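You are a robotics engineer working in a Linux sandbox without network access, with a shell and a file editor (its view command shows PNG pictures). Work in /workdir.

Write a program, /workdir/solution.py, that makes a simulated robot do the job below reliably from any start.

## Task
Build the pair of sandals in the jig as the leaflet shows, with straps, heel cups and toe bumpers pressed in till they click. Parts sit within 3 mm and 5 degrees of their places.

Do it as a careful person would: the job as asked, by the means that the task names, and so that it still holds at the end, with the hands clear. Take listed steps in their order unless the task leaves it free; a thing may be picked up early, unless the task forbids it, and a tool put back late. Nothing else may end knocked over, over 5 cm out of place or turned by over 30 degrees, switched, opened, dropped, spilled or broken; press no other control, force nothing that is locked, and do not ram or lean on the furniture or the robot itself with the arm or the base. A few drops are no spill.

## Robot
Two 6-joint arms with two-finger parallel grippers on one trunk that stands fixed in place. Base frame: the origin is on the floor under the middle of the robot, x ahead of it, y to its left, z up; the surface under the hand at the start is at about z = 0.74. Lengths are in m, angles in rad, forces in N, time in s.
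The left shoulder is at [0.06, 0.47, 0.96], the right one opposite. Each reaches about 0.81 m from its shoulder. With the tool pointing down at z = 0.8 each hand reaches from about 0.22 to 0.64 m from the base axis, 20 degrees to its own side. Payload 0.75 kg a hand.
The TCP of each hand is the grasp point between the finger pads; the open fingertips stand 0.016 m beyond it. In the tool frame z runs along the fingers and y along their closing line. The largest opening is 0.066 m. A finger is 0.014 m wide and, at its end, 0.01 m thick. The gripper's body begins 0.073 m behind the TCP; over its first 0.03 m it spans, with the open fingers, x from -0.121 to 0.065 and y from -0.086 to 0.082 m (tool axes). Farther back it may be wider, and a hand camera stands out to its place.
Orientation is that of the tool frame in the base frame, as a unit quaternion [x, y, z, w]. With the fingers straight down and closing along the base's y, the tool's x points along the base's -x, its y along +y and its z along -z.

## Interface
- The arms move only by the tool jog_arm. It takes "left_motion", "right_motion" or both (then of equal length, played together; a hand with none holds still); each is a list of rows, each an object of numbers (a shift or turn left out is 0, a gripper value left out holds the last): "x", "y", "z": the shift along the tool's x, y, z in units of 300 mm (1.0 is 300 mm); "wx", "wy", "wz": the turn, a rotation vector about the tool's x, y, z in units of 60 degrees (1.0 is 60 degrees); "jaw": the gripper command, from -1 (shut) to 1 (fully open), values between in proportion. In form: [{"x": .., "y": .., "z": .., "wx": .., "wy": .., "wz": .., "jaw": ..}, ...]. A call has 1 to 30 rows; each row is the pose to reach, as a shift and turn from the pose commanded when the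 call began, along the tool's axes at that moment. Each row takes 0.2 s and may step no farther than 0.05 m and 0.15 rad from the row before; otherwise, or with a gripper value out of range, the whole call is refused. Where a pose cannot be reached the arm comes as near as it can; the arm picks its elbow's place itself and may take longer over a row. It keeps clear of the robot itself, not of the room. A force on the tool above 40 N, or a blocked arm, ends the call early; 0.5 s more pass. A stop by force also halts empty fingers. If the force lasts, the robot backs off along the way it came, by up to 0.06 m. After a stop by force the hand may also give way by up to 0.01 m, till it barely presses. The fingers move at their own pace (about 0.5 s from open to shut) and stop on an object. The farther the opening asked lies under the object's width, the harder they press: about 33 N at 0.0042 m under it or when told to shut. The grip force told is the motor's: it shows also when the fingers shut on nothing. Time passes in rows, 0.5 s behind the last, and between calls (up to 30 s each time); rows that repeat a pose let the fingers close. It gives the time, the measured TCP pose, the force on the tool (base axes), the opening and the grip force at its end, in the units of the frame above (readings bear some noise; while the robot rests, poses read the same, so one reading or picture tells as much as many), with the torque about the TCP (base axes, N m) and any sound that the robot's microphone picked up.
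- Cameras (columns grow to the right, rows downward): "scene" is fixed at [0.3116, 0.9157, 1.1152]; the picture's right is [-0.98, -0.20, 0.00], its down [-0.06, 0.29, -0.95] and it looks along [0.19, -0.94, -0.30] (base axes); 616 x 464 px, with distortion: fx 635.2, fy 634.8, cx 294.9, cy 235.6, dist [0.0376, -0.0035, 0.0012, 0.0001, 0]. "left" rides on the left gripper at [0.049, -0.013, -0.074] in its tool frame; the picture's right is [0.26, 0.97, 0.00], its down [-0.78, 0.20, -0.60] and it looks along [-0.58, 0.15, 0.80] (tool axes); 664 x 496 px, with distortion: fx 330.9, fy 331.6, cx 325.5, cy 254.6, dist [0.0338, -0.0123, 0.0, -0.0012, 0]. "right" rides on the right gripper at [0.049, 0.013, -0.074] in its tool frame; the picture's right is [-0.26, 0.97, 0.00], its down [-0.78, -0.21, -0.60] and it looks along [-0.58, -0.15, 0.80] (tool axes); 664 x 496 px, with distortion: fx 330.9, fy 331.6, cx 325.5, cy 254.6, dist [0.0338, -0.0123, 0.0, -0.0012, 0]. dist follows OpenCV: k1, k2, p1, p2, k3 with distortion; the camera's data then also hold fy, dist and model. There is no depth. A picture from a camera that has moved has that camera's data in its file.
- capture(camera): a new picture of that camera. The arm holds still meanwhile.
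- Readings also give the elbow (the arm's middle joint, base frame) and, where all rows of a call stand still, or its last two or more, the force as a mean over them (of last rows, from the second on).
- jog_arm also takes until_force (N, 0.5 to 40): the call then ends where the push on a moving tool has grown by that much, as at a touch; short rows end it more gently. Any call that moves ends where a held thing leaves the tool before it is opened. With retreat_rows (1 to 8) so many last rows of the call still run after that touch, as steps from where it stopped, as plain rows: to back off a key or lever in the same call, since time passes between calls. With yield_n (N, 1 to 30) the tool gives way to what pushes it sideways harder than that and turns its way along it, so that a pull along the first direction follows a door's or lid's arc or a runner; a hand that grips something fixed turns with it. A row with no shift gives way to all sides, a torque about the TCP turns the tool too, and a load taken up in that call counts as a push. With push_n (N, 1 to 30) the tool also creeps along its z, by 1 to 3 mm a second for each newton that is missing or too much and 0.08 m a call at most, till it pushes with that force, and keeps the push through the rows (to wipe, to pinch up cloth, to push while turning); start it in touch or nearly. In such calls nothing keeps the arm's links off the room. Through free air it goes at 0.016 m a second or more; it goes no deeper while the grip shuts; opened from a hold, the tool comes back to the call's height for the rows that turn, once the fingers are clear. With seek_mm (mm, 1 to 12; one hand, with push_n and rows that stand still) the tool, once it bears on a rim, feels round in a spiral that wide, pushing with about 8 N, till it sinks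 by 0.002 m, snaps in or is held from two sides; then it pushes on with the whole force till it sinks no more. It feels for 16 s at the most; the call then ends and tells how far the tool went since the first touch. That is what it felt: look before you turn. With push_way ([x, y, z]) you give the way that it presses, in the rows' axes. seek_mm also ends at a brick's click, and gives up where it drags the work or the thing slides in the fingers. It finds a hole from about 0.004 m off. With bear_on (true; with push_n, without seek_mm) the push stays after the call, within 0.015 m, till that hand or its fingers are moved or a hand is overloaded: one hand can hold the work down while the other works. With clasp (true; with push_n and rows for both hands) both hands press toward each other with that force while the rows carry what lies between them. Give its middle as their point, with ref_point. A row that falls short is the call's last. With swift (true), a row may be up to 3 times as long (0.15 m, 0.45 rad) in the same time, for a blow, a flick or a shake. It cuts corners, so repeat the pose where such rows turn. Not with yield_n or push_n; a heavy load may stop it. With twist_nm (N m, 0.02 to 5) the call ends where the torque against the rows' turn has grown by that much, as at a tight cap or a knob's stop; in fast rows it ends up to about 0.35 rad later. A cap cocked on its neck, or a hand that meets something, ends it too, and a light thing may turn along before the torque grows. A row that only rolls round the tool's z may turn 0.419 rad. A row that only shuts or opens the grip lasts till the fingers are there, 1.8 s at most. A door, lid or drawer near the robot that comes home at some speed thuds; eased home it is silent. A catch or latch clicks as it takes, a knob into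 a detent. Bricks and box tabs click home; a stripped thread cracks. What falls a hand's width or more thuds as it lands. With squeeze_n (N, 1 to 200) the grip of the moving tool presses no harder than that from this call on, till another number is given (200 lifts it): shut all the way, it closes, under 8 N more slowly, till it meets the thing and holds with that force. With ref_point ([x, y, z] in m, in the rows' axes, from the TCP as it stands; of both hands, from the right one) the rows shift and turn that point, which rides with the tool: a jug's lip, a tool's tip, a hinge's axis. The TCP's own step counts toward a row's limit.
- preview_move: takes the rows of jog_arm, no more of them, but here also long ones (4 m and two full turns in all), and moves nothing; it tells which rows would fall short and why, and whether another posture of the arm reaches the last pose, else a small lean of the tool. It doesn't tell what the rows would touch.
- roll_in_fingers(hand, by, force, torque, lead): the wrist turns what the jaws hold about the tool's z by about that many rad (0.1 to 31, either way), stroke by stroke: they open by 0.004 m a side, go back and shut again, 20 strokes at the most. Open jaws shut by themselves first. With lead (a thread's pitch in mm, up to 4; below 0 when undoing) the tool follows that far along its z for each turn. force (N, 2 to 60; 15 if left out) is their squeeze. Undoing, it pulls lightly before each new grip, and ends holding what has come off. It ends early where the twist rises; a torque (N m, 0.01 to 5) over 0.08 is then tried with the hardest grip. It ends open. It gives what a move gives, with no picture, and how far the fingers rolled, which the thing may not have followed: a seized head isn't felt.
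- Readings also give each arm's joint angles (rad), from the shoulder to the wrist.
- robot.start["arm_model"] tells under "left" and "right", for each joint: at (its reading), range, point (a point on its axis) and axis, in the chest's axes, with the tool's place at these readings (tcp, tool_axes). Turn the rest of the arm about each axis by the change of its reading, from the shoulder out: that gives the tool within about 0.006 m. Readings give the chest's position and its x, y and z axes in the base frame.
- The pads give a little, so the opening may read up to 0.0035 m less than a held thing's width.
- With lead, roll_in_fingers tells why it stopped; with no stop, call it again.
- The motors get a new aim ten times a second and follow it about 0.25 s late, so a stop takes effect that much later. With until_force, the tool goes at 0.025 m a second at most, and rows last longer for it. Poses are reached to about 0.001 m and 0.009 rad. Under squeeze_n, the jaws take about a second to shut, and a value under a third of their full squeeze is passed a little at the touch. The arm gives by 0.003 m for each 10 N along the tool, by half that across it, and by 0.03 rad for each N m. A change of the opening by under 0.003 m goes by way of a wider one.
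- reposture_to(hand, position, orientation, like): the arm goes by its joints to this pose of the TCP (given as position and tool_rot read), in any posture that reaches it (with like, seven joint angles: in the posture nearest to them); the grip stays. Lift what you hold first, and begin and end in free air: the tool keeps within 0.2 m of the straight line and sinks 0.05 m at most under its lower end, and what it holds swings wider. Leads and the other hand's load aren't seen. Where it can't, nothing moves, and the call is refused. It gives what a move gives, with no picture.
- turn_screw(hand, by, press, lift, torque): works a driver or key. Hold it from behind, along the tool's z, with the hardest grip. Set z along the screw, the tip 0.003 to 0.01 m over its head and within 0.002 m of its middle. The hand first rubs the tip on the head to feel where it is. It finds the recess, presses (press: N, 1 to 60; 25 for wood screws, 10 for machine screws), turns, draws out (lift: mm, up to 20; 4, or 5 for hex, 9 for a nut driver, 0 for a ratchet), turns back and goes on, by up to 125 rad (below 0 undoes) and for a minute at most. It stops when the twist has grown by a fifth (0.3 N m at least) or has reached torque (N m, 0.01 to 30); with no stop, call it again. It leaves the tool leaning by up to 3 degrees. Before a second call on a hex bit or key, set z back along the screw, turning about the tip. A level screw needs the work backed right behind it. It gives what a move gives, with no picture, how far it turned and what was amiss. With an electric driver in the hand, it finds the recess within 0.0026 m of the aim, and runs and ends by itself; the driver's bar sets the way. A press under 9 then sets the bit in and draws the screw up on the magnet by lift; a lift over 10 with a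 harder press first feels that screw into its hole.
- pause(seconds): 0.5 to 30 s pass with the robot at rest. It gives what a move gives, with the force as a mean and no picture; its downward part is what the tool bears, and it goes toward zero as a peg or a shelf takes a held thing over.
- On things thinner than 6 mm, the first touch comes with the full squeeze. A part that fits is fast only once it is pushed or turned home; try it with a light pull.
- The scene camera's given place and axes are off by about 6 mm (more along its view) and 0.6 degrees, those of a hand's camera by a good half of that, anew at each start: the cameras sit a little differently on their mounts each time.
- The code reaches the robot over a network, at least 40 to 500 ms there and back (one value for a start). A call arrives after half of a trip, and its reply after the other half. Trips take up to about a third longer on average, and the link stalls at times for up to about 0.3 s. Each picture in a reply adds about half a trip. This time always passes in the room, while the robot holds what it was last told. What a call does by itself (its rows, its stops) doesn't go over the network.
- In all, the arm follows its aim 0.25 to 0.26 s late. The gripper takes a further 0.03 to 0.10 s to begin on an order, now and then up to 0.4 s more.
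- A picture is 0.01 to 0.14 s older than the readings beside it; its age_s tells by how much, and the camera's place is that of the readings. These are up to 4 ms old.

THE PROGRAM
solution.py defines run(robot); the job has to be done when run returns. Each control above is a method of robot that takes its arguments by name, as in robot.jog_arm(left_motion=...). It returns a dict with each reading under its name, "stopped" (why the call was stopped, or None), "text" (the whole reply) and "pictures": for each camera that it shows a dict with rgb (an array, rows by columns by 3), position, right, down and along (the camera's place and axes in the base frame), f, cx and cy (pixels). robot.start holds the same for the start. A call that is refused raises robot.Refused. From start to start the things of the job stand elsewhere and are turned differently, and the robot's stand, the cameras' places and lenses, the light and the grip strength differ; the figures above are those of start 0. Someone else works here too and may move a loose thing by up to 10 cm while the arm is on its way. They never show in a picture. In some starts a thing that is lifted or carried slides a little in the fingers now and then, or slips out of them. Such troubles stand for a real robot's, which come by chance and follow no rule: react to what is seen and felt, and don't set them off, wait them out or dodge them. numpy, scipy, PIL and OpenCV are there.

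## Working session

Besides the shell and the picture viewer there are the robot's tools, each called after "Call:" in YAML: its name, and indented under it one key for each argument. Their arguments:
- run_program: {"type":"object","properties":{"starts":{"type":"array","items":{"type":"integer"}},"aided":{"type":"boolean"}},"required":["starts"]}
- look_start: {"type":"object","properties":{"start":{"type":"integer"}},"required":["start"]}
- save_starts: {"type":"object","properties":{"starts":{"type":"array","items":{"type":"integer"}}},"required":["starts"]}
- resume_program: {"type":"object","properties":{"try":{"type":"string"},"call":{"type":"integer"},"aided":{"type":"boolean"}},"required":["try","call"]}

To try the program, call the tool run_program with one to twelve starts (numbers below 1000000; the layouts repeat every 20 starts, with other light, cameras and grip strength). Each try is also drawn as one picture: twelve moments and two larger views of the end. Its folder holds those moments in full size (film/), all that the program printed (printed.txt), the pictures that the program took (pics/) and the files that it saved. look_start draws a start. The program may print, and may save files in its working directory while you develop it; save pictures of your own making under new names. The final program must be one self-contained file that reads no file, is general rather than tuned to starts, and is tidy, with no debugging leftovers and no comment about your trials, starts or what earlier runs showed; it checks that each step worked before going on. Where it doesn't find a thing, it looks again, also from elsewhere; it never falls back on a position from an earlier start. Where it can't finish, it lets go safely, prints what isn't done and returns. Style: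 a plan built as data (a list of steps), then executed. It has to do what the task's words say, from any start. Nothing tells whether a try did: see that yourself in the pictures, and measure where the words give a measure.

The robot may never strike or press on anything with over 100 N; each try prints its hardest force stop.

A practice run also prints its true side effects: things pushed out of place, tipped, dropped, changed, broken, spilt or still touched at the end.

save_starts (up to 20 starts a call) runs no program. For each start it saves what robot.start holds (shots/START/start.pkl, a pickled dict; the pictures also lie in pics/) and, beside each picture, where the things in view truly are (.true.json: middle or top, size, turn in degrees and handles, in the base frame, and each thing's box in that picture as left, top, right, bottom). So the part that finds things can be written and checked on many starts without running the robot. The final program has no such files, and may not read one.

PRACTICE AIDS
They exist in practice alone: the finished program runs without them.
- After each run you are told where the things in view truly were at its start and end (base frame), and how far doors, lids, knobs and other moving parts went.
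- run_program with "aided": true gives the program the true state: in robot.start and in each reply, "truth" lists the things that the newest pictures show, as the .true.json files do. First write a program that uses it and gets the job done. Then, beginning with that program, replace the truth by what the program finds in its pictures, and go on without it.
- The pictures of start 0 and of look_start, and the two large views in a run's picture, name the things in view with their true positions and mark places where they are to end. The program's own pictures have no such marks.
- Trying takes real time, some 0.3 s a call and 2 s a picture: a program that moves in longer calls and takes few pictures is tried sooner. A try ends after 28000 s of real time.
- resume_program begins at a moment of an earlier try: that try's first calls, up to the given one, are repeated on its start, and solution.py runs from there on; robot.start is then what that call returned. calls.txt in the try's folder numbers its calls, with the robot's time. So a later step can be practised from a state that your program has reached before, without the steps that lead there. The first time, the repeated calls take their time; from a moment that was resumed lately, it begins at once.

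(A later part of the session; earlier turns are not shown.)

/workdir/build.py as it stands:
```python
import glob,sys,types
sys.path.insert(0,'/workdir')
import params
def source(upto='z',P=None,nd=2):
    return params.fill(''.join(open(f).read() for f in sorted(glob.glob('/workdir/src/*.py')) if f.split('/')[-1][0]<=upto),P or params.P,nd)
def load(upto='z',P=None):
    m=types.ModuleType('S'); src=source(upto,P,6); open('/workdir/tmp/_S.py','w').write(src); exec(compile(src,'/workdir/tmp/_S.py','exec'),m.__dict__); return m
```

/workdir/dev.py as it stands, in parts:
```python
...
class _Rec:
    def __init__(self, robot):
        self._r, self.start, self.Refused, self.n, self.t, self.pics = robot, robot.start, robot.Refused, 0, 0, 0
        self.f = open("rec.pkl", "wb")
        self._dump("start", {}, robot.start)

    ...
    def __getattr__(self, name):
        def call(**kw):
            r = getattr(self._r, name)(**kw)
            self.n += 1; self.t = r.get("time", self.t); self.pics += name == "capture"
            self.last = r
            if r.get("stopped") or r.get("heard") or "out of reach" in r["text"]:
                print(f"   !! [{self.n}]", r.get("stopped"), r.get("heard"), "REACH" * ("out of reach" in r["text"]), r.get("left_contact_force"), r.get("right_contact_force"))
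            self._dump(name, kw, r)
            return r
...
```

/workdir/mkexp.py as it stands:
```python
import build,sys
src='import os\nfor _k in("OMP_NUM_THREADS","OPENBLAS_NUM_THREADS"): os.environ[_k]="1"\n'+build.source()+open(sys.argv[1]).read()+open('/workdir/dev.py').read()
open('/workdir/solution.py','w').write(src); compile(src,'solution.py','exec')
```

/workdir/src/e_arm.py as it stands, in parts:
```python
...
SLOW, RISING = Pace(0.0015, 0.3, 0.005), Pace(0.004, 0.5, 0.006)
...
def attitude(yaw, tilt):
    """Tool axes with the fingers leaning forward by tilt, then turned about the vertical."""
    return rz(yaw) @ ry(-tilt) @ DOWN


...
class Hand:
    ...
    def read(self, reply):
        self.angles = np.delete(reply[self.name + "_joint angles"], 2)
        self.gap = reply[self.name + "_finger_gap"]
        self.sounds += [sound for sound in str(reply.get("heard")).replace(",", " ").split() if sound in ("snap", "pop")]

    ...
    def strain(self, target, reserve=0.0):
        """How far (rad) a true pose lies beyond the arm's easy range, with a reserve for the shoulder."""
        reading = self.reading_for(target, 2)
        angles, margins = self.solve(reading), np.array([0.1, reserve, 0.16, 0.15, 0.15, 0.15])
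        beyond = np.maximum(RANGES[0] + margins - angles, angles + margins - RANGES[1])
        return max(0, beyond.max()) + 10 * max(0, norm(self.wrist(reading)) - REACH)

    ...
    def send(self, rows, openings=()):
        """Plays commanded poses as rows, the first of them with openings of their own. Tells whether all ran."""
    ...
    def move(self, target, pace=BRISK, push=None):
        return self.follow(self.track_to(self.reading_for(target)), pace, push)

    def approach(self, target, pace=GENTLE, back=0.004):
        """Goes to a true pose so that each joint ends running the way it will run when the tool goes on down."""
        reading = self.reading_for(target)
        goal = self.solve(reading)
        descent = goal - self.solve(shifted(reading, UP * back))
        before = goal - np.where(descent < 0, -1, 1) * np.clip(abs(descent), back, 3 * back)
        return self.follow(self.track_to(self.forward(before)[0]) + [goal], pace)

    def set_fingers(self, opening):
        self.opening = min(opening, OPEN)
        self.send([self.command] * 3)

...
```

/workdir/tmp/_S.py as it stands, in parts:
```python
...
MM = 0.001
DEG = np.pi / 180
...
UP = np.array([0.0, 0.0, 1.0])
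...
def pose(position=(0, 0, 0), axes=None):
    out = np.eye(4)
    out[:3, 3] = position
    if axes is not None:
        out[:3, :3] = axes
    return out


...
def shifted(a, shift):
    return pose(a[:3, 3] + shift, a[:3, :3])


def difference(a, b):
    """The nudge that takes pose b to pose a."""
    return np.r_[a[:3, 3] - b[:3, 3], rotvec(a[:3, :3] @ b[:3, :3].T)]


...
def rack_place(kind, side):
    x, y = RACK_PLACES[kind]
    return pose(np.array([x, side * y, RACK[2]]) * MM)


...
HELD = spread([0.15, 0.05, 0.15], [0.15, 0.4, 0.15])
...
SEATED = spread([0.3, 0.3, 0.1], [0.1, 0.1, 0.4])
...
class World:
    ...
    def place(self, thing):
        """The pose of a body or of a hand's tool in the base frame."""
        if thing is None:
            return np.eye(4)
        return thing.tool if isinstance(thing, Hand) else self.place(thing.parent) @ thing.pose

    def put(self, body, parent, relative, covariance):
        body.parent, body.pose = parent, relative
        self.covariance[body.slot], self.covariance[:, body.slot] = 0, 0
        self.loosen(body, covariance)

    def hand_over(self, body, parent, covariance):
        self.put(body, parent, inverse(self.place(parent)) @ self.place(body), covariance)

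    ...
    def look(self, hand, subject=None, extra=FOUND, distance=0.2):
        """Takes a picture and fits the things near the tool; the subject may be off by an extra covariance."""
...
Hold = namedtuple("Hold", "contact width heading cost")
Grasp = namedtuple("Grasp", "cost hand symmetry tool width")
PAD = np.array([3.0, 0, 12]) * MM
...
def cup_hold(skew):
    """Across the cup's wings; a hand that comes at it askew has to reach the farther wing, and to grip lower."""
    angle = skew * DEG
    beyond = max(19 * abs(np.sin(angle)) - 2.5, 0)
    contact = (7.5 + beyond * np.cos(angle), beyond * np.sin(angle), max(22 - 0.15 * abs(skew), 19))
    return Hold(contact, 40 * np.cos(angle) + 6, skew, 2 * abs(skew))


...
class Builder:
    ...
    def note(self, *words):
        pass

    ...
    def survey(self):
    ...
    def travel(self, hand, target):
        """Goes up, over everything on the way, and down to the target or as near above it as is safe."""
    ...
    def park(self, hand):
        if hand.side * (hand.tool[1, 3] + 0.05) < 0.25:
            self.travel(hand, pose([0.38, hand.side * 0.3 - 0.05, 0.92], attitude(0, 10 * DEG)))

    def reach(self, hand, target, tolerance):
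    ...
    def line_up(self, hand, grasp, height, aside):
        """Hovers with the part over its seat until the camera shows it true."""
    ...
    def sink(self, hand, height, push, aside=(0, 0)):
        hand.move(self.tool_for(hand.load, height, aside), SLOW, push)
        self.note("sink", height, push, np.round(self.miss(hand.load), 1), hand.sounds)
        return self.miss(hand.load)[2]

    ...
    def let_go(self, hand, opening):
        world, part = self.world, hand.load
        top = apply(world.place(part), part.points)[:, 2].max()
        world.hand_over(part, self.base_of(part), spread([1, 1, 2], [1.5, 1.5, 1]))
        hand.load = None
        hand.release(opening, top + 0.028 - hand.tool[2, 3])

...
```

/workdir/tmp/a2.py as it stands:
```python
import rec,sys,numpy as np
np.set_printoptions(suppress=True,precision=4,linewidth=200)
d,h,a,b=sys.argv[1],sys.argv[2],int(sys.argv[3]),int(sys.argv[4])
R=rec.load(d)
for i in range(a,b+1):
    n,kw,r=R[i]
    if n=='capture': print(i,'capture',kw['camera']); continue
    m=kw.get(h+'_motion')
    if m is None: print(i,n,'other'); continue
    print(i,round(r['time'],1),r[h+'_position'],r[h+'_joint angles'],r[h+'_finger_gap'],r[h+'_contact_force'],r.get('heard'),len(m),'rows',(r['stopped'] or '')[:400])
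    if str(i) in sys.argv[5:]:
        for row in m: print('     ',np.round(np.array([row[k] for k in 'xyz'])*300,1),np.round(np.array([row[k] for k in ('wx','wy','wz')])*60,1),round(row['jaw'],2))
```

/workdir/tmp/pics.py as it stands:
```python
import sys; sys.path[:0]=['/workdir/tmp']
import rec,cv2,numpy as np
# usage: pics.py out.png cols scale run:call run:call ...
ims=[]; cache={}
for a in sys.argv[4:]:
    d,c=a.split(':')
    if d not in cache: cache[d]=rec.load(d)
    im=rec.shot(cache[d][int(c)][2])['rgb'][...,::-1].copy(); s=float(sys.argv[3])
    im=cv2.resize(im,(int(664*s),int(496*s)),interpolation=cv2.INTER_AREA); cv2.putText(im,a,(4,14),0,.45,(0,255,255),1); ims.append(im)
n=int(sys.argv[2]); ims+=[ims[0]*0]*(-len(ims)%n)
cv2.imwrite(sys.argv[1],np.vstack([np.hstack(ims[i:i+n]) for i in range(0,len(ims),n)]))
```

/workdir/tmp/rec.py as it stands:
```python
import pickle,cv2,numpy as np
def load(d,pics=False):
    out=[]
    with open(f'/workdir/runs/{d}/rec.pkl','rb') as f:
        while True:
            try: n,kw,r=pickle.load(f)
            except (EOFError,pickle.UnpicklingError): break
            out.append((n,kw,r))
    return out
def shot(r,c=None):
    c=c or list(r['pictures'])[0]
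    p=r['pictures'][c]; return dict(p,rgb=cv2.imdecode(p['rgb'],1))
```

```bash
cd /workdir/tmp && export OMP_NUM_THREADS=1 && python a2.py 015_start3 right 37 43 42; python a2.py 015_start0 right 17 23 22; python pics.py m1.png 2 0.8 015_start3:18 015_start3:30 015_start3:40 015_start0:20
```

```text
37 73.8 [0.6553, -0.0223, 0.7892] [0.688, 1.199, 0.0, 0.803, -1.047, 0.188, 1.157] 0.041 [0.6, -1.1, 1.9] None 3 rows 
38 76.0 [0.6539, -0.023, 0.7959] [0.689, 1.175, 0.0, 0.827, -1.04, 0.192, 1.148] 0.0407 [2.4, 2.8, -5.0] None 8 rows 
39 78.0 [0.6572, -0.0219, 0.8049] [0.688, 1.166, 0.0, 0.819, -0.979, 0.197, 1.084] 0.0404 [-0.2, 1.0, -5.1] None 7 rows 
40 capture right
41 81.2 [0.662, -0.0234, 0.806] [0.682, 1.187, 0.0, 0.789, -1.063, 0.185, 1.171] 0.0406 [-1.3, -2.1, 7.1] None 11 rows 
42 82.2 [0.6604, -0.0238, 0.7948] [0.682, 1.201, 0.0, 0.789, -1.065, 0.187, 1.18] 0.0002 [1.3, 2.1, -1.6] None 19 rows stopped in row 2 (right hand): the held thing left the tool; the commanded pose is now the measured one
      [-0.8  0.  -0.2] [-0.  -0.1  0. ] -1.0
      [-5.6  0.3 -1.5] [-0.  -0.5  0. ] -1.0
      [-10.5   0.6  -2.8] [-0.1 -0.9  0.1] -1.0
      [-14.6   0.8  -3.9] [-0.1 -1.3  0.1] -1.0
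      [-17.8   0.9  -4.8] [-0.1 -1.6  0.1] -1.0
      [-20.2   1.1  -5.4] [-0.1 -1.8  0.1] -1.0
      [-22.1   1.2  -5.9] [-0.2 -2.   0.1] -1.0
      [-23.5   1.2  -6.3] [-0.2 -2.1  0.1] -1.0
      [-23.5   1.2  -6.3] [-0.2 -2.1  0.1] -1.0
      [-23.5   1.2  -6.3] [-0.2 -2.1  0.1] 0.6
      [-23.5   1.2  -6.3] [-0.2 -2.1  0.1] 0.6
      [-28.   -0.6  -8.2] [-0.  -2.3  0.2] 0.6
      [-33.1  -2.5 -10.4] [ 0.1 -2.6  0.3] 0.6
      [-38.3  -2.2 -13.5] [ 0.1 -2.5  0.2] 0.6
      [-43.5  -1.9 -16.5] [ 0.  -2.5  0.2] 0.6
      [-48.6  -1.5 -19.5] [-0.  -2.5  0.2] 0.6
      [-53.8  -1.2 -22.5] [-0.1 -2.5  0.2] 0.6
      [-59.   -0.9 -25.6] [-0.1 -2.5  0.2] 0.6
      [-62.4  -0.7 -27.6] [-0.2 -2.5  0.2] 0.6
43 83.9 [0.664, -0.0194, 0.8463] [0.681, 1.112, 0.0, 0.81, -0.894, 0.197, 1.005] 0.0527 [3.5, 4.3, -5.0] None 5 rows 
17 38.1 [0.6518, -0.0217, 0.7914] [0.721, 1.199, 0.0, 0.794, -1.171, 0.297, 1.401] 0.0428 [-2.5, -1.4, 3.1] None 3 rows 
18 40.5 [0.6494, -0.0229, 0.7972] [0.721, 1.182, 0.0, 0.813, -1.171, 0.298, 1.401] 0.0428 [3.9, 3.6, -5.8] None 8 rows 
19 42.6 [0.6528, -0.0225, 0.8083] [0.721, 1.171, 0.0, 0.794, -1.096, 0.314, 1.321] 0.0426 [-1.1, -0.7, -3.1] None 7 rows 
20 capture right
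21 46.5 [0.6561, -0.0229, 0.8079] [0.717, 1.173, 0.0, 0.805, -1.19, 0.291, 1.421] 0.0426 [-1.6, -3.6, 10.8] None 13 rows 
22 48.7 [0.6498, -0.0177, 0.8068] [0.724, 1.169, 0.0, 0.813, -1.203, 0.288, 1.438] 0.0128 [-4.2, -3.4, 4.6] None 21 rows stopped in row 7 (right hand): the held thing left the tool; the commanded pose is now the measured one
      [-0.1  0.  -0. ] [-0. -0.  0.] -1.0
      [-4.8  0.9 -1.5] [-0.1 -0.4  0.1] -1.0
      [-9.4  1.8 -3.1] [-0.2 -0.8  0.2] -1.0
      [-14.1   2.7  -4.6] [-0.4 -1.2  0.3] -1.0
      [-18.8   3.6  -6.1] [-0.5 -1.6  0.4] -1.0
      [-22.8   4.4  -7.4] [-0.6 -2.   0.4] -1.0
      [-25.9   5.   -8.4] [-0.7 -2.3  0.5] -1.0
      [-28.3   5.4  -9.1] [-0.7 -2.5  0.5] -1.0
      [-30.1   5.8  -9.7] [-0.8 -2.6  0.6] -1.0
      [-31.5   6.1 -10.2] [-0.8 -2.7  0.6] -1.0
      [-31.5   6.1 -10.2] [-0.8 -2.7  0.6] -1.0
      [-31.5   6.1 -10.2] [-0.8 -2.7  0.6] 0.65
      [-31.5   6.1 -10.2] [-0.8 -2.7  0.6] 0.65
      [-35.4   4.5 -11.8] [-0.7 -2.9  0.6] 0.65
      [-40.5   2.8 -14.2] [-0.5 -3.1  0.7] 0.65
      [-45.6   3.4 -17.4] [-0.5 -3.1  0.6] 0.65
      [-50.7   3.9 -20.6] [-0.6 -3.1  0.6] 0.65
      [-55.7   4.4 -23.7] [-0.6 -3.1  0.6] 0.65
      [-60.8   5.  -26.9] [-0.7 -3.1  0.6] 0.65
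      [-65.8   5.5 -30.1] [-0.7 -3.1  0.6] 0.65
      [-69.2   5.9 -32.2] [-0.8 -3.   0.6] 0.65
23 50.5 [0.6544, -0.0185, 0.8426] [0.721, 1.103, 0.0, 0.84, -1.166, 0.291, 1.395] 0.0547 [3.7, 4.6, -4.7] None 5 rows 
```

View /workdir/tmp/m1.png

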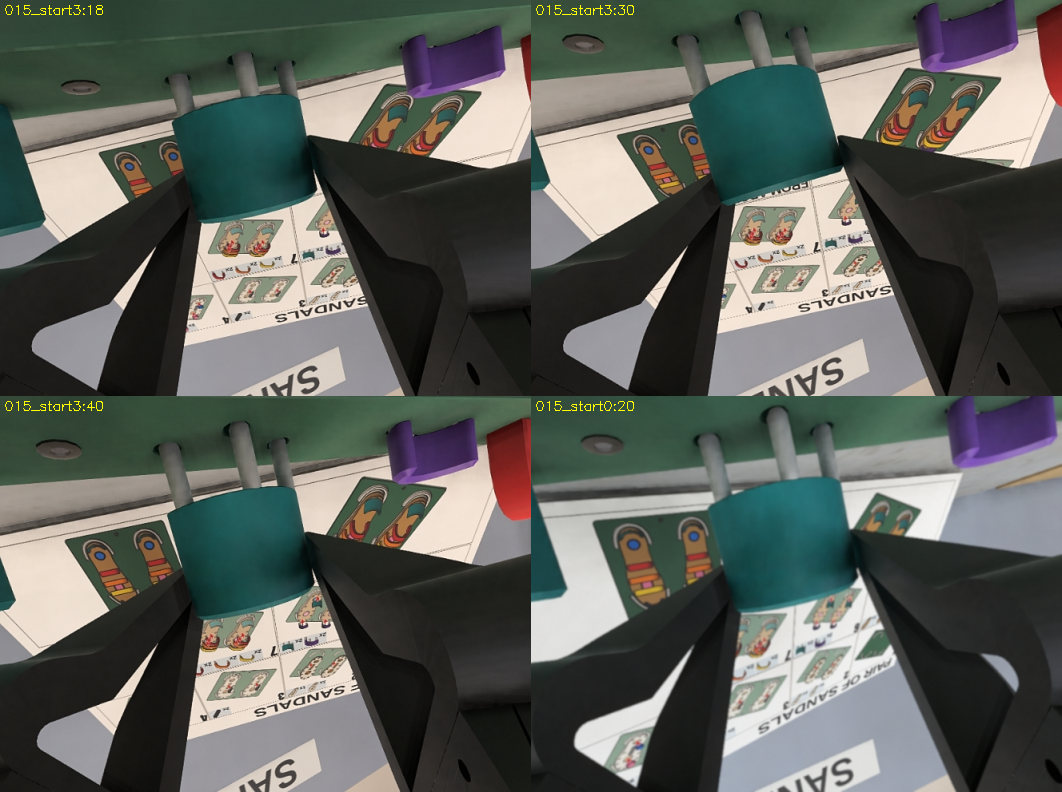

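```bash
cd /workdir/tmp && export OMP_NUM_THREADS=1 && python - <<'E'
import rec
for d,a,b in (('011_start0',263,273),('011_start1',268,278),('014_start2',150,164),('015_start3',15,20),('015_start3',27,32)):
    R=rec.load(d); print(d,[(round(R[i][2]['time']-R[a][2]['time']),round(R[i][2]['right_finger_gap']*1e3,1)) for i in range(a,b) if R[i][0]=='jog_arm'])
E
python -c "
import json;print(json.load(open('/workdir/params.json'))['finger'])"; cat ../shots/0/pics/*right*.true.json 2>/dev/null | python -c "
import sys,json
s=sys.stdin.read()
import re
i=s.find('heel cup'); print(s[max(0,i-50):i+700])"
```

```text
011_start0 [(0, 43.7), (3, 43.1), (4, 43.1), (7, 43.1), (10, 43.1), (13, 43.1), (14, 43.1)]
011_start1 [(0, 43.0), (3, 43.0), (4, 43.0), (7, 42.9), (10, 42.9), (12, 42.9), (14, 42.7)]
014_start2 [(0, 44.2), (4, 44.1), (5, 44.1), (8, 44.1), (11, 44.1), (14, 44.1), (16, 44.1), (18, 44.1), (21, 44.1), (23, 44.1), (26, 43.7)]
015_start3 [(0, 42.6), (2, 42.3), (4, 42.1), (7, 42.2)]
015_start3 [(0, 42.0), (2, 42.5), (4, 41.9), (6, 41.6)]
[[8.9, 0.47, 16.5], [-1.0, 0.02, 15.3], [19.2, 25.2, -37], [-26.1, 6.9, -55], [24, 5, -48], [24, 75, -48]]
4, 0.754], "box": [94, 223, 138, 258]}, {"name": "heel cup", "centre": [0.64, -0.007, 0.77], "size": [0.02, 0.047, 0.052], "yaw": 0.0, "tilt": 0, "foot_top_z": [0.744, 0.796], "box": [459, 300, 505, 332]}, {"name": "toe bumper", "centre": [0.64, 0.076, 0.762], "size": [0.019, 0.044, 0.036], "yaw": 0.0, "tilt": 0, "foot_top_z": [0.744, 0.78]}, {"name": "instep strap", "centre": [0.64, 0.159, 0.777], "size": [0.016, 0.049, 0.065], "yaw": 0.0, "tilt": 0, "foot_top_z": [0.744, 0.809], "box": [608, 293, 668, 326]}, {"name": "middle strap", "centre": [0.64, 0.242, 0.772], "size": [0.016, 0.061, 0.055], "yaw": 0.0, "tilt": 0, "foot_top_z":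 [0.744, 0.799]}, {"name": "toe strap", "centre": [0.64, 0.325, 0.768], "size": [0.016, 0.061, 0.046], "yaw": 
```

```bash
cd /workdir && export OMP_NUM_THREADS=1 && cat > tmp/exp6.py <<'E'


def run(robot):
    b = Builder(robot)
    b.survey()
    w, hand = b.world, b.hands[-1]
    part = w.parts["heel cup", 1]
    b.park(b.hands[1])
    b.base_of = lambda p: w.rack
    b.goal = lambda p: w.place(w.rack) @ rack_place(p.kind, p.side)
    pinch = Hold((4.0, 16.6, 33.0), 7, 42, 0)
    for hold, tilts, squeeze in ((pinch, (46, 49, 52, 55), 10), (cup_hold(24), (58, 61), 8), (cup_hold(32), (58, 61), 8), (pinch, (46, 49, 52, 55), 200), (cup_hold(38), (58, 61), 8)):
        tools = [pose(np.array(hold.contact) * MM, attitude(hold.heading * DEG, t * DEG)) @ pose(-PAD) for t in tilts]
        tool = min(tools, key=lambda t: hand.strain(w.place(part) @ t, 0.03))
        hand.opening, hand.squeeze = hold.width * MM + 0.011, 200
        b.travel(hand, shifted(w.place(part) @ tool, UP * 0.035))
        hand.move(shifted(w.place(part) @ tool, UP * 0.025))
        w.look(hand, part, SEATED)
        if (part.quality or 0) < 0.5: return
        hand.approach(shifted(w.place(part) @ tool, UP * 0.018))
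        b.reach(hand, w.place(part) @ tool, 2.5 * MM)
        hand.squeeze = squeeze
        hand.set_fingers(0)
        w.look(hand, part, SEATED)
        start = hand.tool
        f = lambda: (w.robot.last["right_contact_force"], w.robot.last["right_finger_force"], hand.gap)
        b.note("TEST", hold.heading, round(np.arccos(-tool[2, 2]) / DEG), squeeze, round(hand.angles[1], 3), f(), part.quality)
        w.hand_over(part, hand, HELD * 4)
        hand.load, first = part, part.pose.copy()
        hand.move(shifted(start, UP * 27 * MM), SLOW)
        b.note("   up", np.round(difference(hand.tool, start)[:3] / MM, 1), f())
        for force in (squeeze, squeeze, 15, 200, 200, 12):
            hand.squeeze = force
            hand.send([hand.command] * 12)
            g = f()
            w.look(hand)
            b.note("   cup", force, g[1:], part.quality, np.round(difference(hand.tool @ part.pose, hand.tool @ first) / np.repeat([MM, DEG], 3), 1))
            if hand.gap < hold.width * MM - 0.005: return
        grasp = Grasp(0, hand, None, tool, hold.width * MM)
        for _ in range(4):
            b.line_up(hand, grasp, 21, (0, 0))
            if b.sink(hand, 12, 1.0) < 14.5: break
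        b.sink(hand, 1.5, 0.0)
        b.let_go(hand, hold.width * MM + 0.011)
        w.put(part, w.rack, rack_place(part.kind, 1), SEATED)
E
python mkexp.py tmp/exp6.py
```

```text
(no output)
```

Call:
run_program:
  starts: [3,0]
  aided: true

```text
start 3: the program ran to its end; ended at 30 s after 16 calls; force stops 0; side effects: sd heel left is still touched; picture: runs/016_start3/film.png
truly, at the start (base frame, m): left outsole middle [0.492, 0.15, 0.746], turned -1.0 degrees; left footbed middle [0.443, 0.256, 0.746], turned 0.0 degrees; heel cushion middle [0.406, 0.362, 0.75], turned 16.0 degrees; ball cushion middle [0.451, 0.355, 0.75], turned 1.0 degrees; shank middle [0.5, 0.391, 0.747], turned 6.0 degrees; right outsole middle [0.437, -0.227, 0.746], turned 0.0 degrees; right footbed middle [0.434, -0.37, 0.746], turned -3.0 degrees; heel cushion middle [0.37, -0.441, 0.75], turned -4.0 degrees; ball cushion middle [0.415, -0.487, 0.75], turned 11.0 degrees; shank middle [0.529, -0.485, 0.747], turned -4.0 degrees; heel cup middle [0.64, -0.007, 0.77], turned 0.0 degrees; toe bumper middle [0.64, 0.076, 0.762], turned 0.0 degrees; instep strap middle [0.64, 0.159, 0.777], turned 0.0 degrees; middle strap middle [0.64, 0.242, 0.772], turned 0.0 degrees; toe strap middle [0.64, 0.325, 0.768], turned 0.0 degrees; heel cup middle [0.64, -0.093, 0.77], turned 0.0 degrees
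truly, at the end (base frame, m): left outsole middle [0.492, 0.15, 0.746], turned -1.0 degrees; left footbed middle [0.443, 0.256, 0.746], turned 0.0 degrees; heel cushion middle [0.406, 0.362, 0.75], turned 16.0 degrees; ball cushion middle [0.451, 0.355, 0.75], turned 1.0 degrees; shank middle [0.5, 0.391, 0.747], turned 6.0 degrees; right outsole middle [0.437, -0.227, 0.746], turned 0.0 degrees; right footbed middle [0.434, -0.37, 0.746], turned -3.0 degrees; heel cushion middle [0.37, -0.441, 0.75], turned -4.0 degrees; ball cushion middle [0.415, -0.487, 0.75], turned 11.0 degrees; shank middle [0.529, -0.485, 0.747], turned -4.0 degrees; heel cup middle [0.64, -0.007, 0.771], turned -2.0 degrees; toe bumper middle [0.64, 0.076, 0.762], turned 0.0 degrees; instep strap middle [0.64, 0.159, 0.777], turned 0.0 degrees; middle strap middle [0.64, 0.242, 0.772], turned 0.0 degrees; toe strap middle [0.64, 0.325, 0.768], turned 0.0 degrees; heel cup middle [0.64, -0.093, 0.77], turned 0.0 degrees
CRASH                                                                   ~^^
  File "solution.py", line 1484, in <lambda>
    f = lambda: (w.robot.last["right_contact_force"], w.robot.last["right_finger_force"], hand.gap)
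                 ~~~~~~~~~~~~^^^^^^^^^^^^^^^^^^^^^^^
KeyError: 'right_contact_force'

calls 16 pics 6 real 31 cpu 11

start 0: the program ran to its end; ended at 36 s after 17 calls; force stops 0; side effects: sd heel left is still touched; picture: runs/016_start0/film.png
truly, at the start (base frame, m): left outsole middle [0.487, 0.14, 0.746], turned -4.0 degrees; left footbed middle [0.445, 0.25, 0.746], turned -10.0 degrees; heel cushion middle [0.517, 0.38, 0.75], turned 15.0 degrees; ball cushion middle [0.579, 0.366, 0.75], turned 7.0 degrees; shank middle [0.464, 0.372, 0.747], turned -29.0 degrees; right outsole middle [0.482, -0.233, 0.746], turned -4.0 degrees; right footbed middle [0.48, -0.358, 0.746], turned 10.0 degrees; heel cushion middle [0.343, -0.425, 0.75], turned 29.0 degrees; ball cushion middle [0.455, -0.483, 0.75], turned 1.0 degrees; shank middle [0.467, -0.441, 0.747], turned 24.0 degrees; heel cup middle [0.64, -0.007, 0.77], turned 0.0 degrees; toe bumper middle [0.64, 0.076, 0.762], turned 0.0 degrees; instep strap middle [0.64, 0.159, 0.777], turned 0.0 degrees; middle strap middle [0.64, 0.242, 0.772], turned 0.0 degrees; toe strap middle [0.64, 0.325, 0.768], turned 0.0 degrees; heel cup middle [0.64, -0.093, 0.77], turned 0.0 degrees
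truly, at the end (base frame, m): left outsole middle [0.487, 0.14, 0.746], turned -4.0 degrees; left footbed middle [0.445, 0.25, 0.746], turned -10.0 degrees; heel cushion middle [0.517, 0.38, 0.75], turned 15.0 degrees; ball cushion middle [0.579, 0.366, 0.75], turned 7.0 degrees; shank middle [0.464, 0.372, 0.747], turned -29.0 degrees; right outsole middle [0.482, -0.233, 0.746], turned -4.0 degrees; right footbed middle [0.48, -0.358, 0.746], turned 10.0 degrees; heel cushion middle [0.343, -0.425, 0.75], turned 29.0 degrees; ball cushion middle [0.455, -0.483, 0.75], turned 1.0 degrees; shank middle [0.467, -0.441, 0.747], turned 24.0 degrees; heel cup middle [0.639, -0.007, 0.771], turned -2.0 degrees; toe bumper middle [0.64, 0.076, 0.762], turned 0.0 degrees; instep strap middle [0.64, 0.159, 0.777], turned 0.0 degrees; middle strap middle [0.64, 0.242, 0.772], turned 0.0 degrees; toe strap middle [0.64, 0.325, 0.768], turned 0.0 degrees; heel cup middle [0.64, -0.093, 0.77], turned 0.0 degrees
CRASH                                                                   ~^^
  File "solution.py", line 1484, in <lambda>
    f = lambda: (w.robot.last["right_contact_force"], w.robot.last["right_finger_force"], hand.gap)
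                 ~~~~~~~~~~~~^^^^^^^^^^^^^^^^^^^^^^^
KeyError: 'right_contact_force'

calls 17 pics 6 real 36 cpu 12
```

```bash
cd /workdir && for s in 3 0; do echo --- $s; grep -v "survey\|  try" runs/016_start$s/log.txt | cut -c1-130; done
```

```text
--- 3
[13] reach [ 1.  -3.8 -2.7] [-0.5  0.  -0.2]
[14] reach [ 1.4 -1.7 -0.5] [-0.1  0.1  0. ]
Traceback (most recent call last):
  File "solution.py", line 1585, in run
    _run(rec)
    ~~~~^^^^^
  File "solution.py", line 1485, in run
    b.note("TEST", hold.heading, round(np.arccos(-tool[2, 2]) / DEG), squeeze, round(hand.angles[1], 3), f(), part.quality)
                                                                                                         ~^^
  File "solution.py", line 1484, in <lambda>
    f = lambda: (w.robot.last["right_contact_force"], w.robot.last["right_finger_force"], hand.gap)
                 ~~~~~~~~~~~~^^^^^^^^^^^^^^^^^^^^^^^
KeyError: 'right_contact_force'
--- 0
[13] reach [0.1 0.4 2.8] [0.3 0.  0.1]
[14] reach [-0.1  2.1  3.4] [ 0.6 -0.2 -0. ]
[15] reach [-1.1 -0.6 -3.8] [ 0.   0.4 -0.3]
Traceback (most recent call last):
  File "solution.py", line 1585, in run
    _run(rec)
    ~~~~^^^^^
  File "solution.py", line 1485, in run
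    b.note("TEST", hold.heading, round(np.arccos(-tool[2, 2]) / DEG), squeeze, round(hand.angles[1], 3), f(), part.quality)
                                                                                                         ~^^
  File "solution.py", line 1484, in <lambda>
    f = lambda: (w.robot.last["right_contact_force"], w.robot.last["right_finger_force"], hand.gap)
                 ~~~~~~~~~~~~^^^^^^^^^^^^^^^^^^^^^^^
KeyError: 'right_contact_force'
```

```bash
cd /workdir && sed -i 's/            self.last = r$/            self.last = r if name != "capture" else self.last/; s/self.f = open("rec.pkl", "wb")/self.f, self.last = open("rec.pkl", "wb"), robot.start/' dev.py && python mkexp.py tmp/exp6.py
```

```text
(no output)
```

Call:
run_program:
  starts: [3,0]
  aided: true

```text
start 3: the program ran to its end; ended at 134 s after 72 calls; force stops 0; side effects: sd heel left is still touched; picture: runs/017_start3/film.png
truly, at the start (base frame, m): left outsole middle [0.492, 0.15, 0.746], turned -1.0 degrees; left footbed middle [0.443, 0.256, 0.746], turned 0.0 degrees; heel cushion middle [0.406, 0.362, 0.75], turned 16.0 degrees; ball cushion middle [0.451, 0.355, 0.75], turned 1.0 degrees; shank middle [0.5, 0.391, 0.747], turned 6.0 degrees; right outsole middle [0.437, -0.227, 0.746], turned 0.0 degrees; right footbed middle [0.434, -0.37, 0.746], turned -3.0 degrees; heel cushion middle [0.37, -0.441, 0.75], turned -4.0 degrees; ball cushion middle [0.415, -0.487, 0.75], turned 11.0 degrees; shank middle [0.529, -0.485, 0.747], turned -4.0 degrees; heel cup middle [0.64, -0.007, 0.77], turned 0.0 degrees; toe bumper middle [0.64, 0.076, 0.762], turned 0.0 degrees; instep strap middle [0.64, 0.159, 0.777], turned 0.0 degrees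; middle strap middle [0.64, 0.242, 0.772], turned 0.0 degrees; toe strap middle [0.64, 0.325, 0.768], turned 0.0 degrees; heel cup middle [0.64, -0.093, 0.77], turned 0.0 degrees
truly, at the end (base frame, m): left outsole middle [0.492, 0.15, 0.746], turned -1.0 degrees; left footbed middle [0.443, 0.256, 0.746], turned 0.0 degrees; heel cushion middle [0.406, 0.362, 0.75], turned 16.0 degrees; ball cushion middle [0.451, 0.355, 0.75], turned 1.0 degrees; shank middle [0.5, 0.391, 0.747], turned 6.0 degrees; right outsole middle [0.437, -0.227, 0.746], turned 0.0 degrees; right footbed middle [0.434, -0.37, 0.746], turned -3.0 degrees; heel cushion middle [0.37, -0.441, 0.75], turned -4.0 degrees; ball cushion middle [0.415, -0.487, 0.75], turned 11.0 degrees; shank middle [0.529, -0.485, 0.747], turned -4.0 degrees; heel cup middle [0.643, -0.009, 0.789], turned -39.0 degrees; toe bumper middle [0.64, 0.076, 0.762], turned 0.0 degrees; instep strap middle [0.64, 0.159, 0.777], turned 0.0 degrees; middle strap middle [0.64, 0.242, 0.772], turned 0.0 degrees; toe strap middle [0.64, 0.325, 0.768], turned 0.0 degrees; heel cup middle [0.64, -0.093, 0.77], turned 0.0 degrees
calls 72 pics 25 real 123 cpu 19

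start 0: the program ran to its end; ended at 265 s after 122 calls; force stops 0; side effects: none; picture: runs/017_start0/film.png
truly, at the start (base frame, m): left outsole middle [0.487, 0.14, 0.746], turned -4.0 degrees; left footbed middle [0.445, 0.25, 0.746], turned -10.0 degrees; heel cushion middle [0.517, 0.38, 0.75], turned 15.0 degrees; ball cushion middle [0.579, 0.366, 0.75], turned 7.0 degrees; shank middle [0.464, 0.372, 0.747], turned -29.0 degrees; right outsole middle [0.482, -0.233, 0.746], turned -4.0 degrees; right footbed middle [0.48, -0.358, 0.746], turned 10.0 degrees; heel cushion middle [0.343, -0.425, 0.75], turned 29.0 degrees; ball cushion middle [0.455, -0.483, 0.75], turned 1.0 degrees; shank middle [0.467, -0.441, 0.747], turned 24.0 degrees; heel cup middle [0.64, -0.007, 0.77], turned 0.0 degrees; toe bumper middle [0.64, 0.076, 0.762], turned 0.0 degrees; instep strap middle [0.64, 0.159, 0.777], turned 0.0 degrees; middle strap middle [0.64, 0.242, 0.772], turned 0.0 degrees; toe strap middle [0.64, 0.325, 0.768], turned 0.0 degrees; heel cup middle [0.64, -0.093, 0.77], turned 0.0 degrees
truly, at the end (base frame, m): left outsole middle [0.487, 0.14, 0.746], turned -4.0 degrees; left footbed middle [0.445, 0.25, 0.746], turned -10.0 degrees; heel cushion middle [0.517, 0.38, 0.75], turned 15.0 degrees; ball cushion middle [0.579, 0.366, 0.75], turned 7.0 degrees; shank middle [0.464, 0.372, 0.747], turned -29.0 degrees; right outsole middle [0.482, -0.233, 0.746], turned -4.0 degrees; right footbed middle [0.48, -0.358, 0.746], turned 10.0 degrees; heel cushion middle [0.343, -0.425, 0.75], turned 29.0 degrees; ball cushion middle [0.455, -0.483, 0.75], turned 1.0 degrees; shank middle [0.467, -0.441, 0.747], turned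 24.0 degrees; heel cup middle [0.64, -0.007, 0.77], turned 1.0 degrees; toe bumper middle [0.64, 0.076, 0.762], turned 0.0 degrees; instep strap middle [0.64, 0.159, 0.777], turned 0.0 degrees; middle strap middle [0.64, 0.242, 0.772], turned 0.0 degrees; toe strap middle [0.64, 0.325, 0.768], turned 0.0 degrees; heel cup middle [0.64, -0.093, 0.77], turned 0.0 degrees
calls 122 pics 34 real 232 cpu 24
```

```bash
cd /workdir && for s in 3 0; do echo --- $s; grep -v "survey\|  try" runs/017_start$s/log.txt | cut -c1-130; done
```

```text
--- 3
[13] reach [0.2 1.9 2.3] [ 0.3 -0.2  0.1]
[14] reach [ 0.3 -1.1  3.2] [ 0.4  0.2 -0.3]
[15] reach [-0.1  1.2  1.8] [-0.3 -0.   0.3]
[17] TEST 42 55 10 1.18 ([1.0, 0.0, 1.0], 18.7, 0.0061) 0.77
[18]    up [-0.9 -1.1 27.7] ([4.3, 2.5, -3.4], 10.4, 0.0064)
[20]    cup 10 (10.2, 0.0064) 0.69 [ 1.1 -0.1 -0.1 -0.9  0.3  2.7]
[22]    cup 10 (10.6, 0.0064) 0.68 [ 1.2 -0.1 -0.1 -0.8  0.3  3. ]
[24]    cup 15 (14.6, 0.006) 0.68 [ 1.3 -0.  -0.1 -0.7  0.3  3.2]
[26]    cup 200 (25.0, 0.0058) 0.67 [ 1.4 -0.  -0.1 -0.7  0.2  3.3]
[28]    cup 200 (24.7, 0.0058) 0.66 [ 1.4 -0.  -0.1 -0.7  0.2  3.5]
[30]    cup 12 (13.1, 0.006) 0.66 [ 1.6  0.1 -0.2 -0.4 -0.   3.7]
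[33] hover [-0.7  0.4 20.   0.1  0.1  0.2] 0.78 4
[34] sink 12 1.0 [-0.5  1.  12.6  0.3 -0.1  0.3] []
[35] sink 1.5 0.0 [-1.4  0.3  1.8 -0.   0.2  0.4] []
[41] reach [-1.5  1.1 -1.4] [-0.2  0.1  0.4]
[43] TEST 24 61 8 1.21 ([-1.1, -1.5, 0.9], 6.4, 0.0426) 0.79
[44]    up [-1.9 -0.  29. ] ([3.6, 5.2, -4.2], 6.6, 0.0426)
[46]    cup 8 (7.0, 0.0426) 0.71 [ 0.   0.   0.3 -0.4 -1.   0. ]
[48]    cup 8 (6.7, 0.0426) 0.71 [ 0.   0.1  0.3 -0.5 -1.3 -0. ]
[50]    cup 15 (13.8, 0.0421) 0.71 [ 0.1  0.1  0.3 -0.5 -1.5 -0. ]
[52]    cup 200 (24.6, 0.0419) 0.71 [ 0.1  0.1  0.3 -0.5 -1.6 -0. ]
[54]    cup 200 (23.5, 0.0419) 0.7 [ 0.1  0.1  0.3 -0.5 -1.6 -0.1]
[56]    cup 12 (12.8, 0.0423) 0.72 [ 0.1  0.1  0.3 -0.6 -1.7 -0.1]
[59] hover [ 0.   0.1 19.5 -0.   0.3 -0.1] 0.74 5
[60] sink 12 1.0 [-0.5 -0.1  9.6 -0.1  0.3  0.1] []
[61] sink 1.5 0.0 [-0.3 -0.2  2.3  0.2  0.4 -0.2] []
[67] reach [-0.5  0.9 -0.7] [-0.1 -0.1  0. ]
[69] TEST 32 58 8 1.2 ([-3.0, -4.0, 2.3], 7.4, 0.0399) 0.54
   !! [70] stopped in row 13 (right hand): the held thing left the tool; the commanded pose is now the measured one None  [-1.2, 0
[70]    up [-0.8  0.5 27.5] ([1.6, 2.0, -0.8], 0.0, 0.0271)
[72]    cup 8 (6.3, 0.0107) 0.21 [0. 0. 0. 0. 0. 0.]
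--- 0
[17] reach [ 1.3 -0.1 -0.3] [ 0.1 -0.3  0.2]
[19] TEST 42 55 10 1.16 ([-5.5, -3.9, 2.0], 23.3, 0.0065) 0.8
[20]    up [-4.3 -5.3  4.6] ([14.5, 9.3, -11.1], 21.8, 0.0065)
[22]    cup 10 (22.2, 0.0065) 0.89 [ 4.8  4.3 -2.8  6.5 -7.7  0.5]
[24]    cup 10 (21.9, 0.0059) 0.79 [ 4.2  2.1 -2.   2.5 -5.2  3.2]
[26]    cup 15 (21.6, 0.0059) 0.76 [ 4.3  2.  -2.   2.4 -5.2  3.4]
[28]    cup 200 (22.1, 0.0059) 0.74 [ 4.4  2.  -2.   2.4 -5.1  3.6]
[30]    cup 200 (21.8, 0.0059) 0.71 [ 4.5  2.  -2.   2.4 -5.1  3.8]
[32]    cup 12 (20.8, 0.0059) 0.7 [ 4.6  2.1 -2.   2.5 -5.1  3.9]
[35] hover [ 2.2  3.4 22.5  3.2 -2.7  1.7] 0.8 4
[41] hover [-3.5 -3.4 18.1 -0.3 -0.1  0.1] 0.9 4
[47] hover [-4.1 -3.4 18.2 -0.2  0.2  0.2] 0.89 4
[53] hover [-3.6 -6.3 18.3 -1.1  1.  -0.2] 0.88 4
[54] sink 12 1.0 [-0.9 -0.9 18.   0.  -0.2  0.1] []
[60] hover [-6.  -4.  19.7 -4.7  4.6 -0.5] 0.86 4
[66] hover [-1.3  0.2 17.2  0.5 -0.4  0.2] 0.85 4
[71] hover [ 1.2  1.2 22.2  1.7 -0.9  0.8] 0.78 4
[77] hover [-0.2  0.5 19.3  0.2 -0.1  0.1] 0.84 4
[78] sink 12 1.0 [-1.4 -0.2  9.4 -0.2  0.   0. ] []
[79] sink 1.5 0.0 [-1.4 -1.   0.3 -0.2  0.2  0.1] []
[85] reach [ 2.1 -0.9  2.9] [ 0.  -0.2 -0.1]
[86] reach [ 1.6 -0.5  1.6] [-0.1 -0.   0. ]
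[88] TEST 24 61 8 1.19 ([-1.3, -1.7, 3.9], 5.3, 0.0426) 0.89
[89]    up [ 0.4  1.7 37.7] ([3.8, 4.8, -4.7], 8.2, 0.0421)
[91]    cup 8 (8.2, 0.0423) 0.6 [-0.3 -0.2  0.2 -0.3  0.5 -0.4]
[93]    cup 8 (8.6, 0.0423) 0.6 [-0.4 -0.3  0.2 -0.3  0.7 -0.6]
[95]    cup 15 (12.8, 0.0418) 0.6 [-0.5 -0.3  0.2 -0.4  0.8 -0.8]
[97]    cup 200 (31.8, 0.0414) 0.6 [-0.5 -0.4  0.2 -0.4  0.9 -1. ]
[99]    cup 200 (31.2, 0.0414) 0.6 [-0.6 -0.4  0.2 -0.5  0.9 -1.2]
[101]    cup 12 (14.1, 0.042) 0.61 [-0.6 -0.4  0.2 -0.5  0.9 -1.3]
[107] hover [-0.3 -0.8 19.  -0.1  0.3 -0.4] 0.67 4
[108] sink 12 1.0 [-0.8  0.1 10.3  0.   0.   0.1] []
[109] sink 1.5 0.0 [-0.8  0.4 -0.7  0.   0.3 -0. ] []
[115] reach [-0.2  1.4  2.1] [ 0.1 -0.2  0.2]
[116] reach [-1.  -0.8 -3. ] [-0.1  0.2  0.1]
[117] reach [1.7 0.4 7.6] [ 0.4 -0.4 -0.2]
[119] TEST 32 58 8 1.16 ([-0.1, 0.9, -0.2], 9.7, 0.006) 0.24
   !! [120] stopped in row 11 (right hand): the held thing left the tool; the commanded pose is now the measured one None  [-0.8, 
[120]    up [ 1.7  2.2 34.1] ([1.0, 0.7, 0.1], 15.8, 0.0)
[122]    cup 8 (16.4, 0.0) 0.17 [0. 0. 0. 0. 0. 0.]
```

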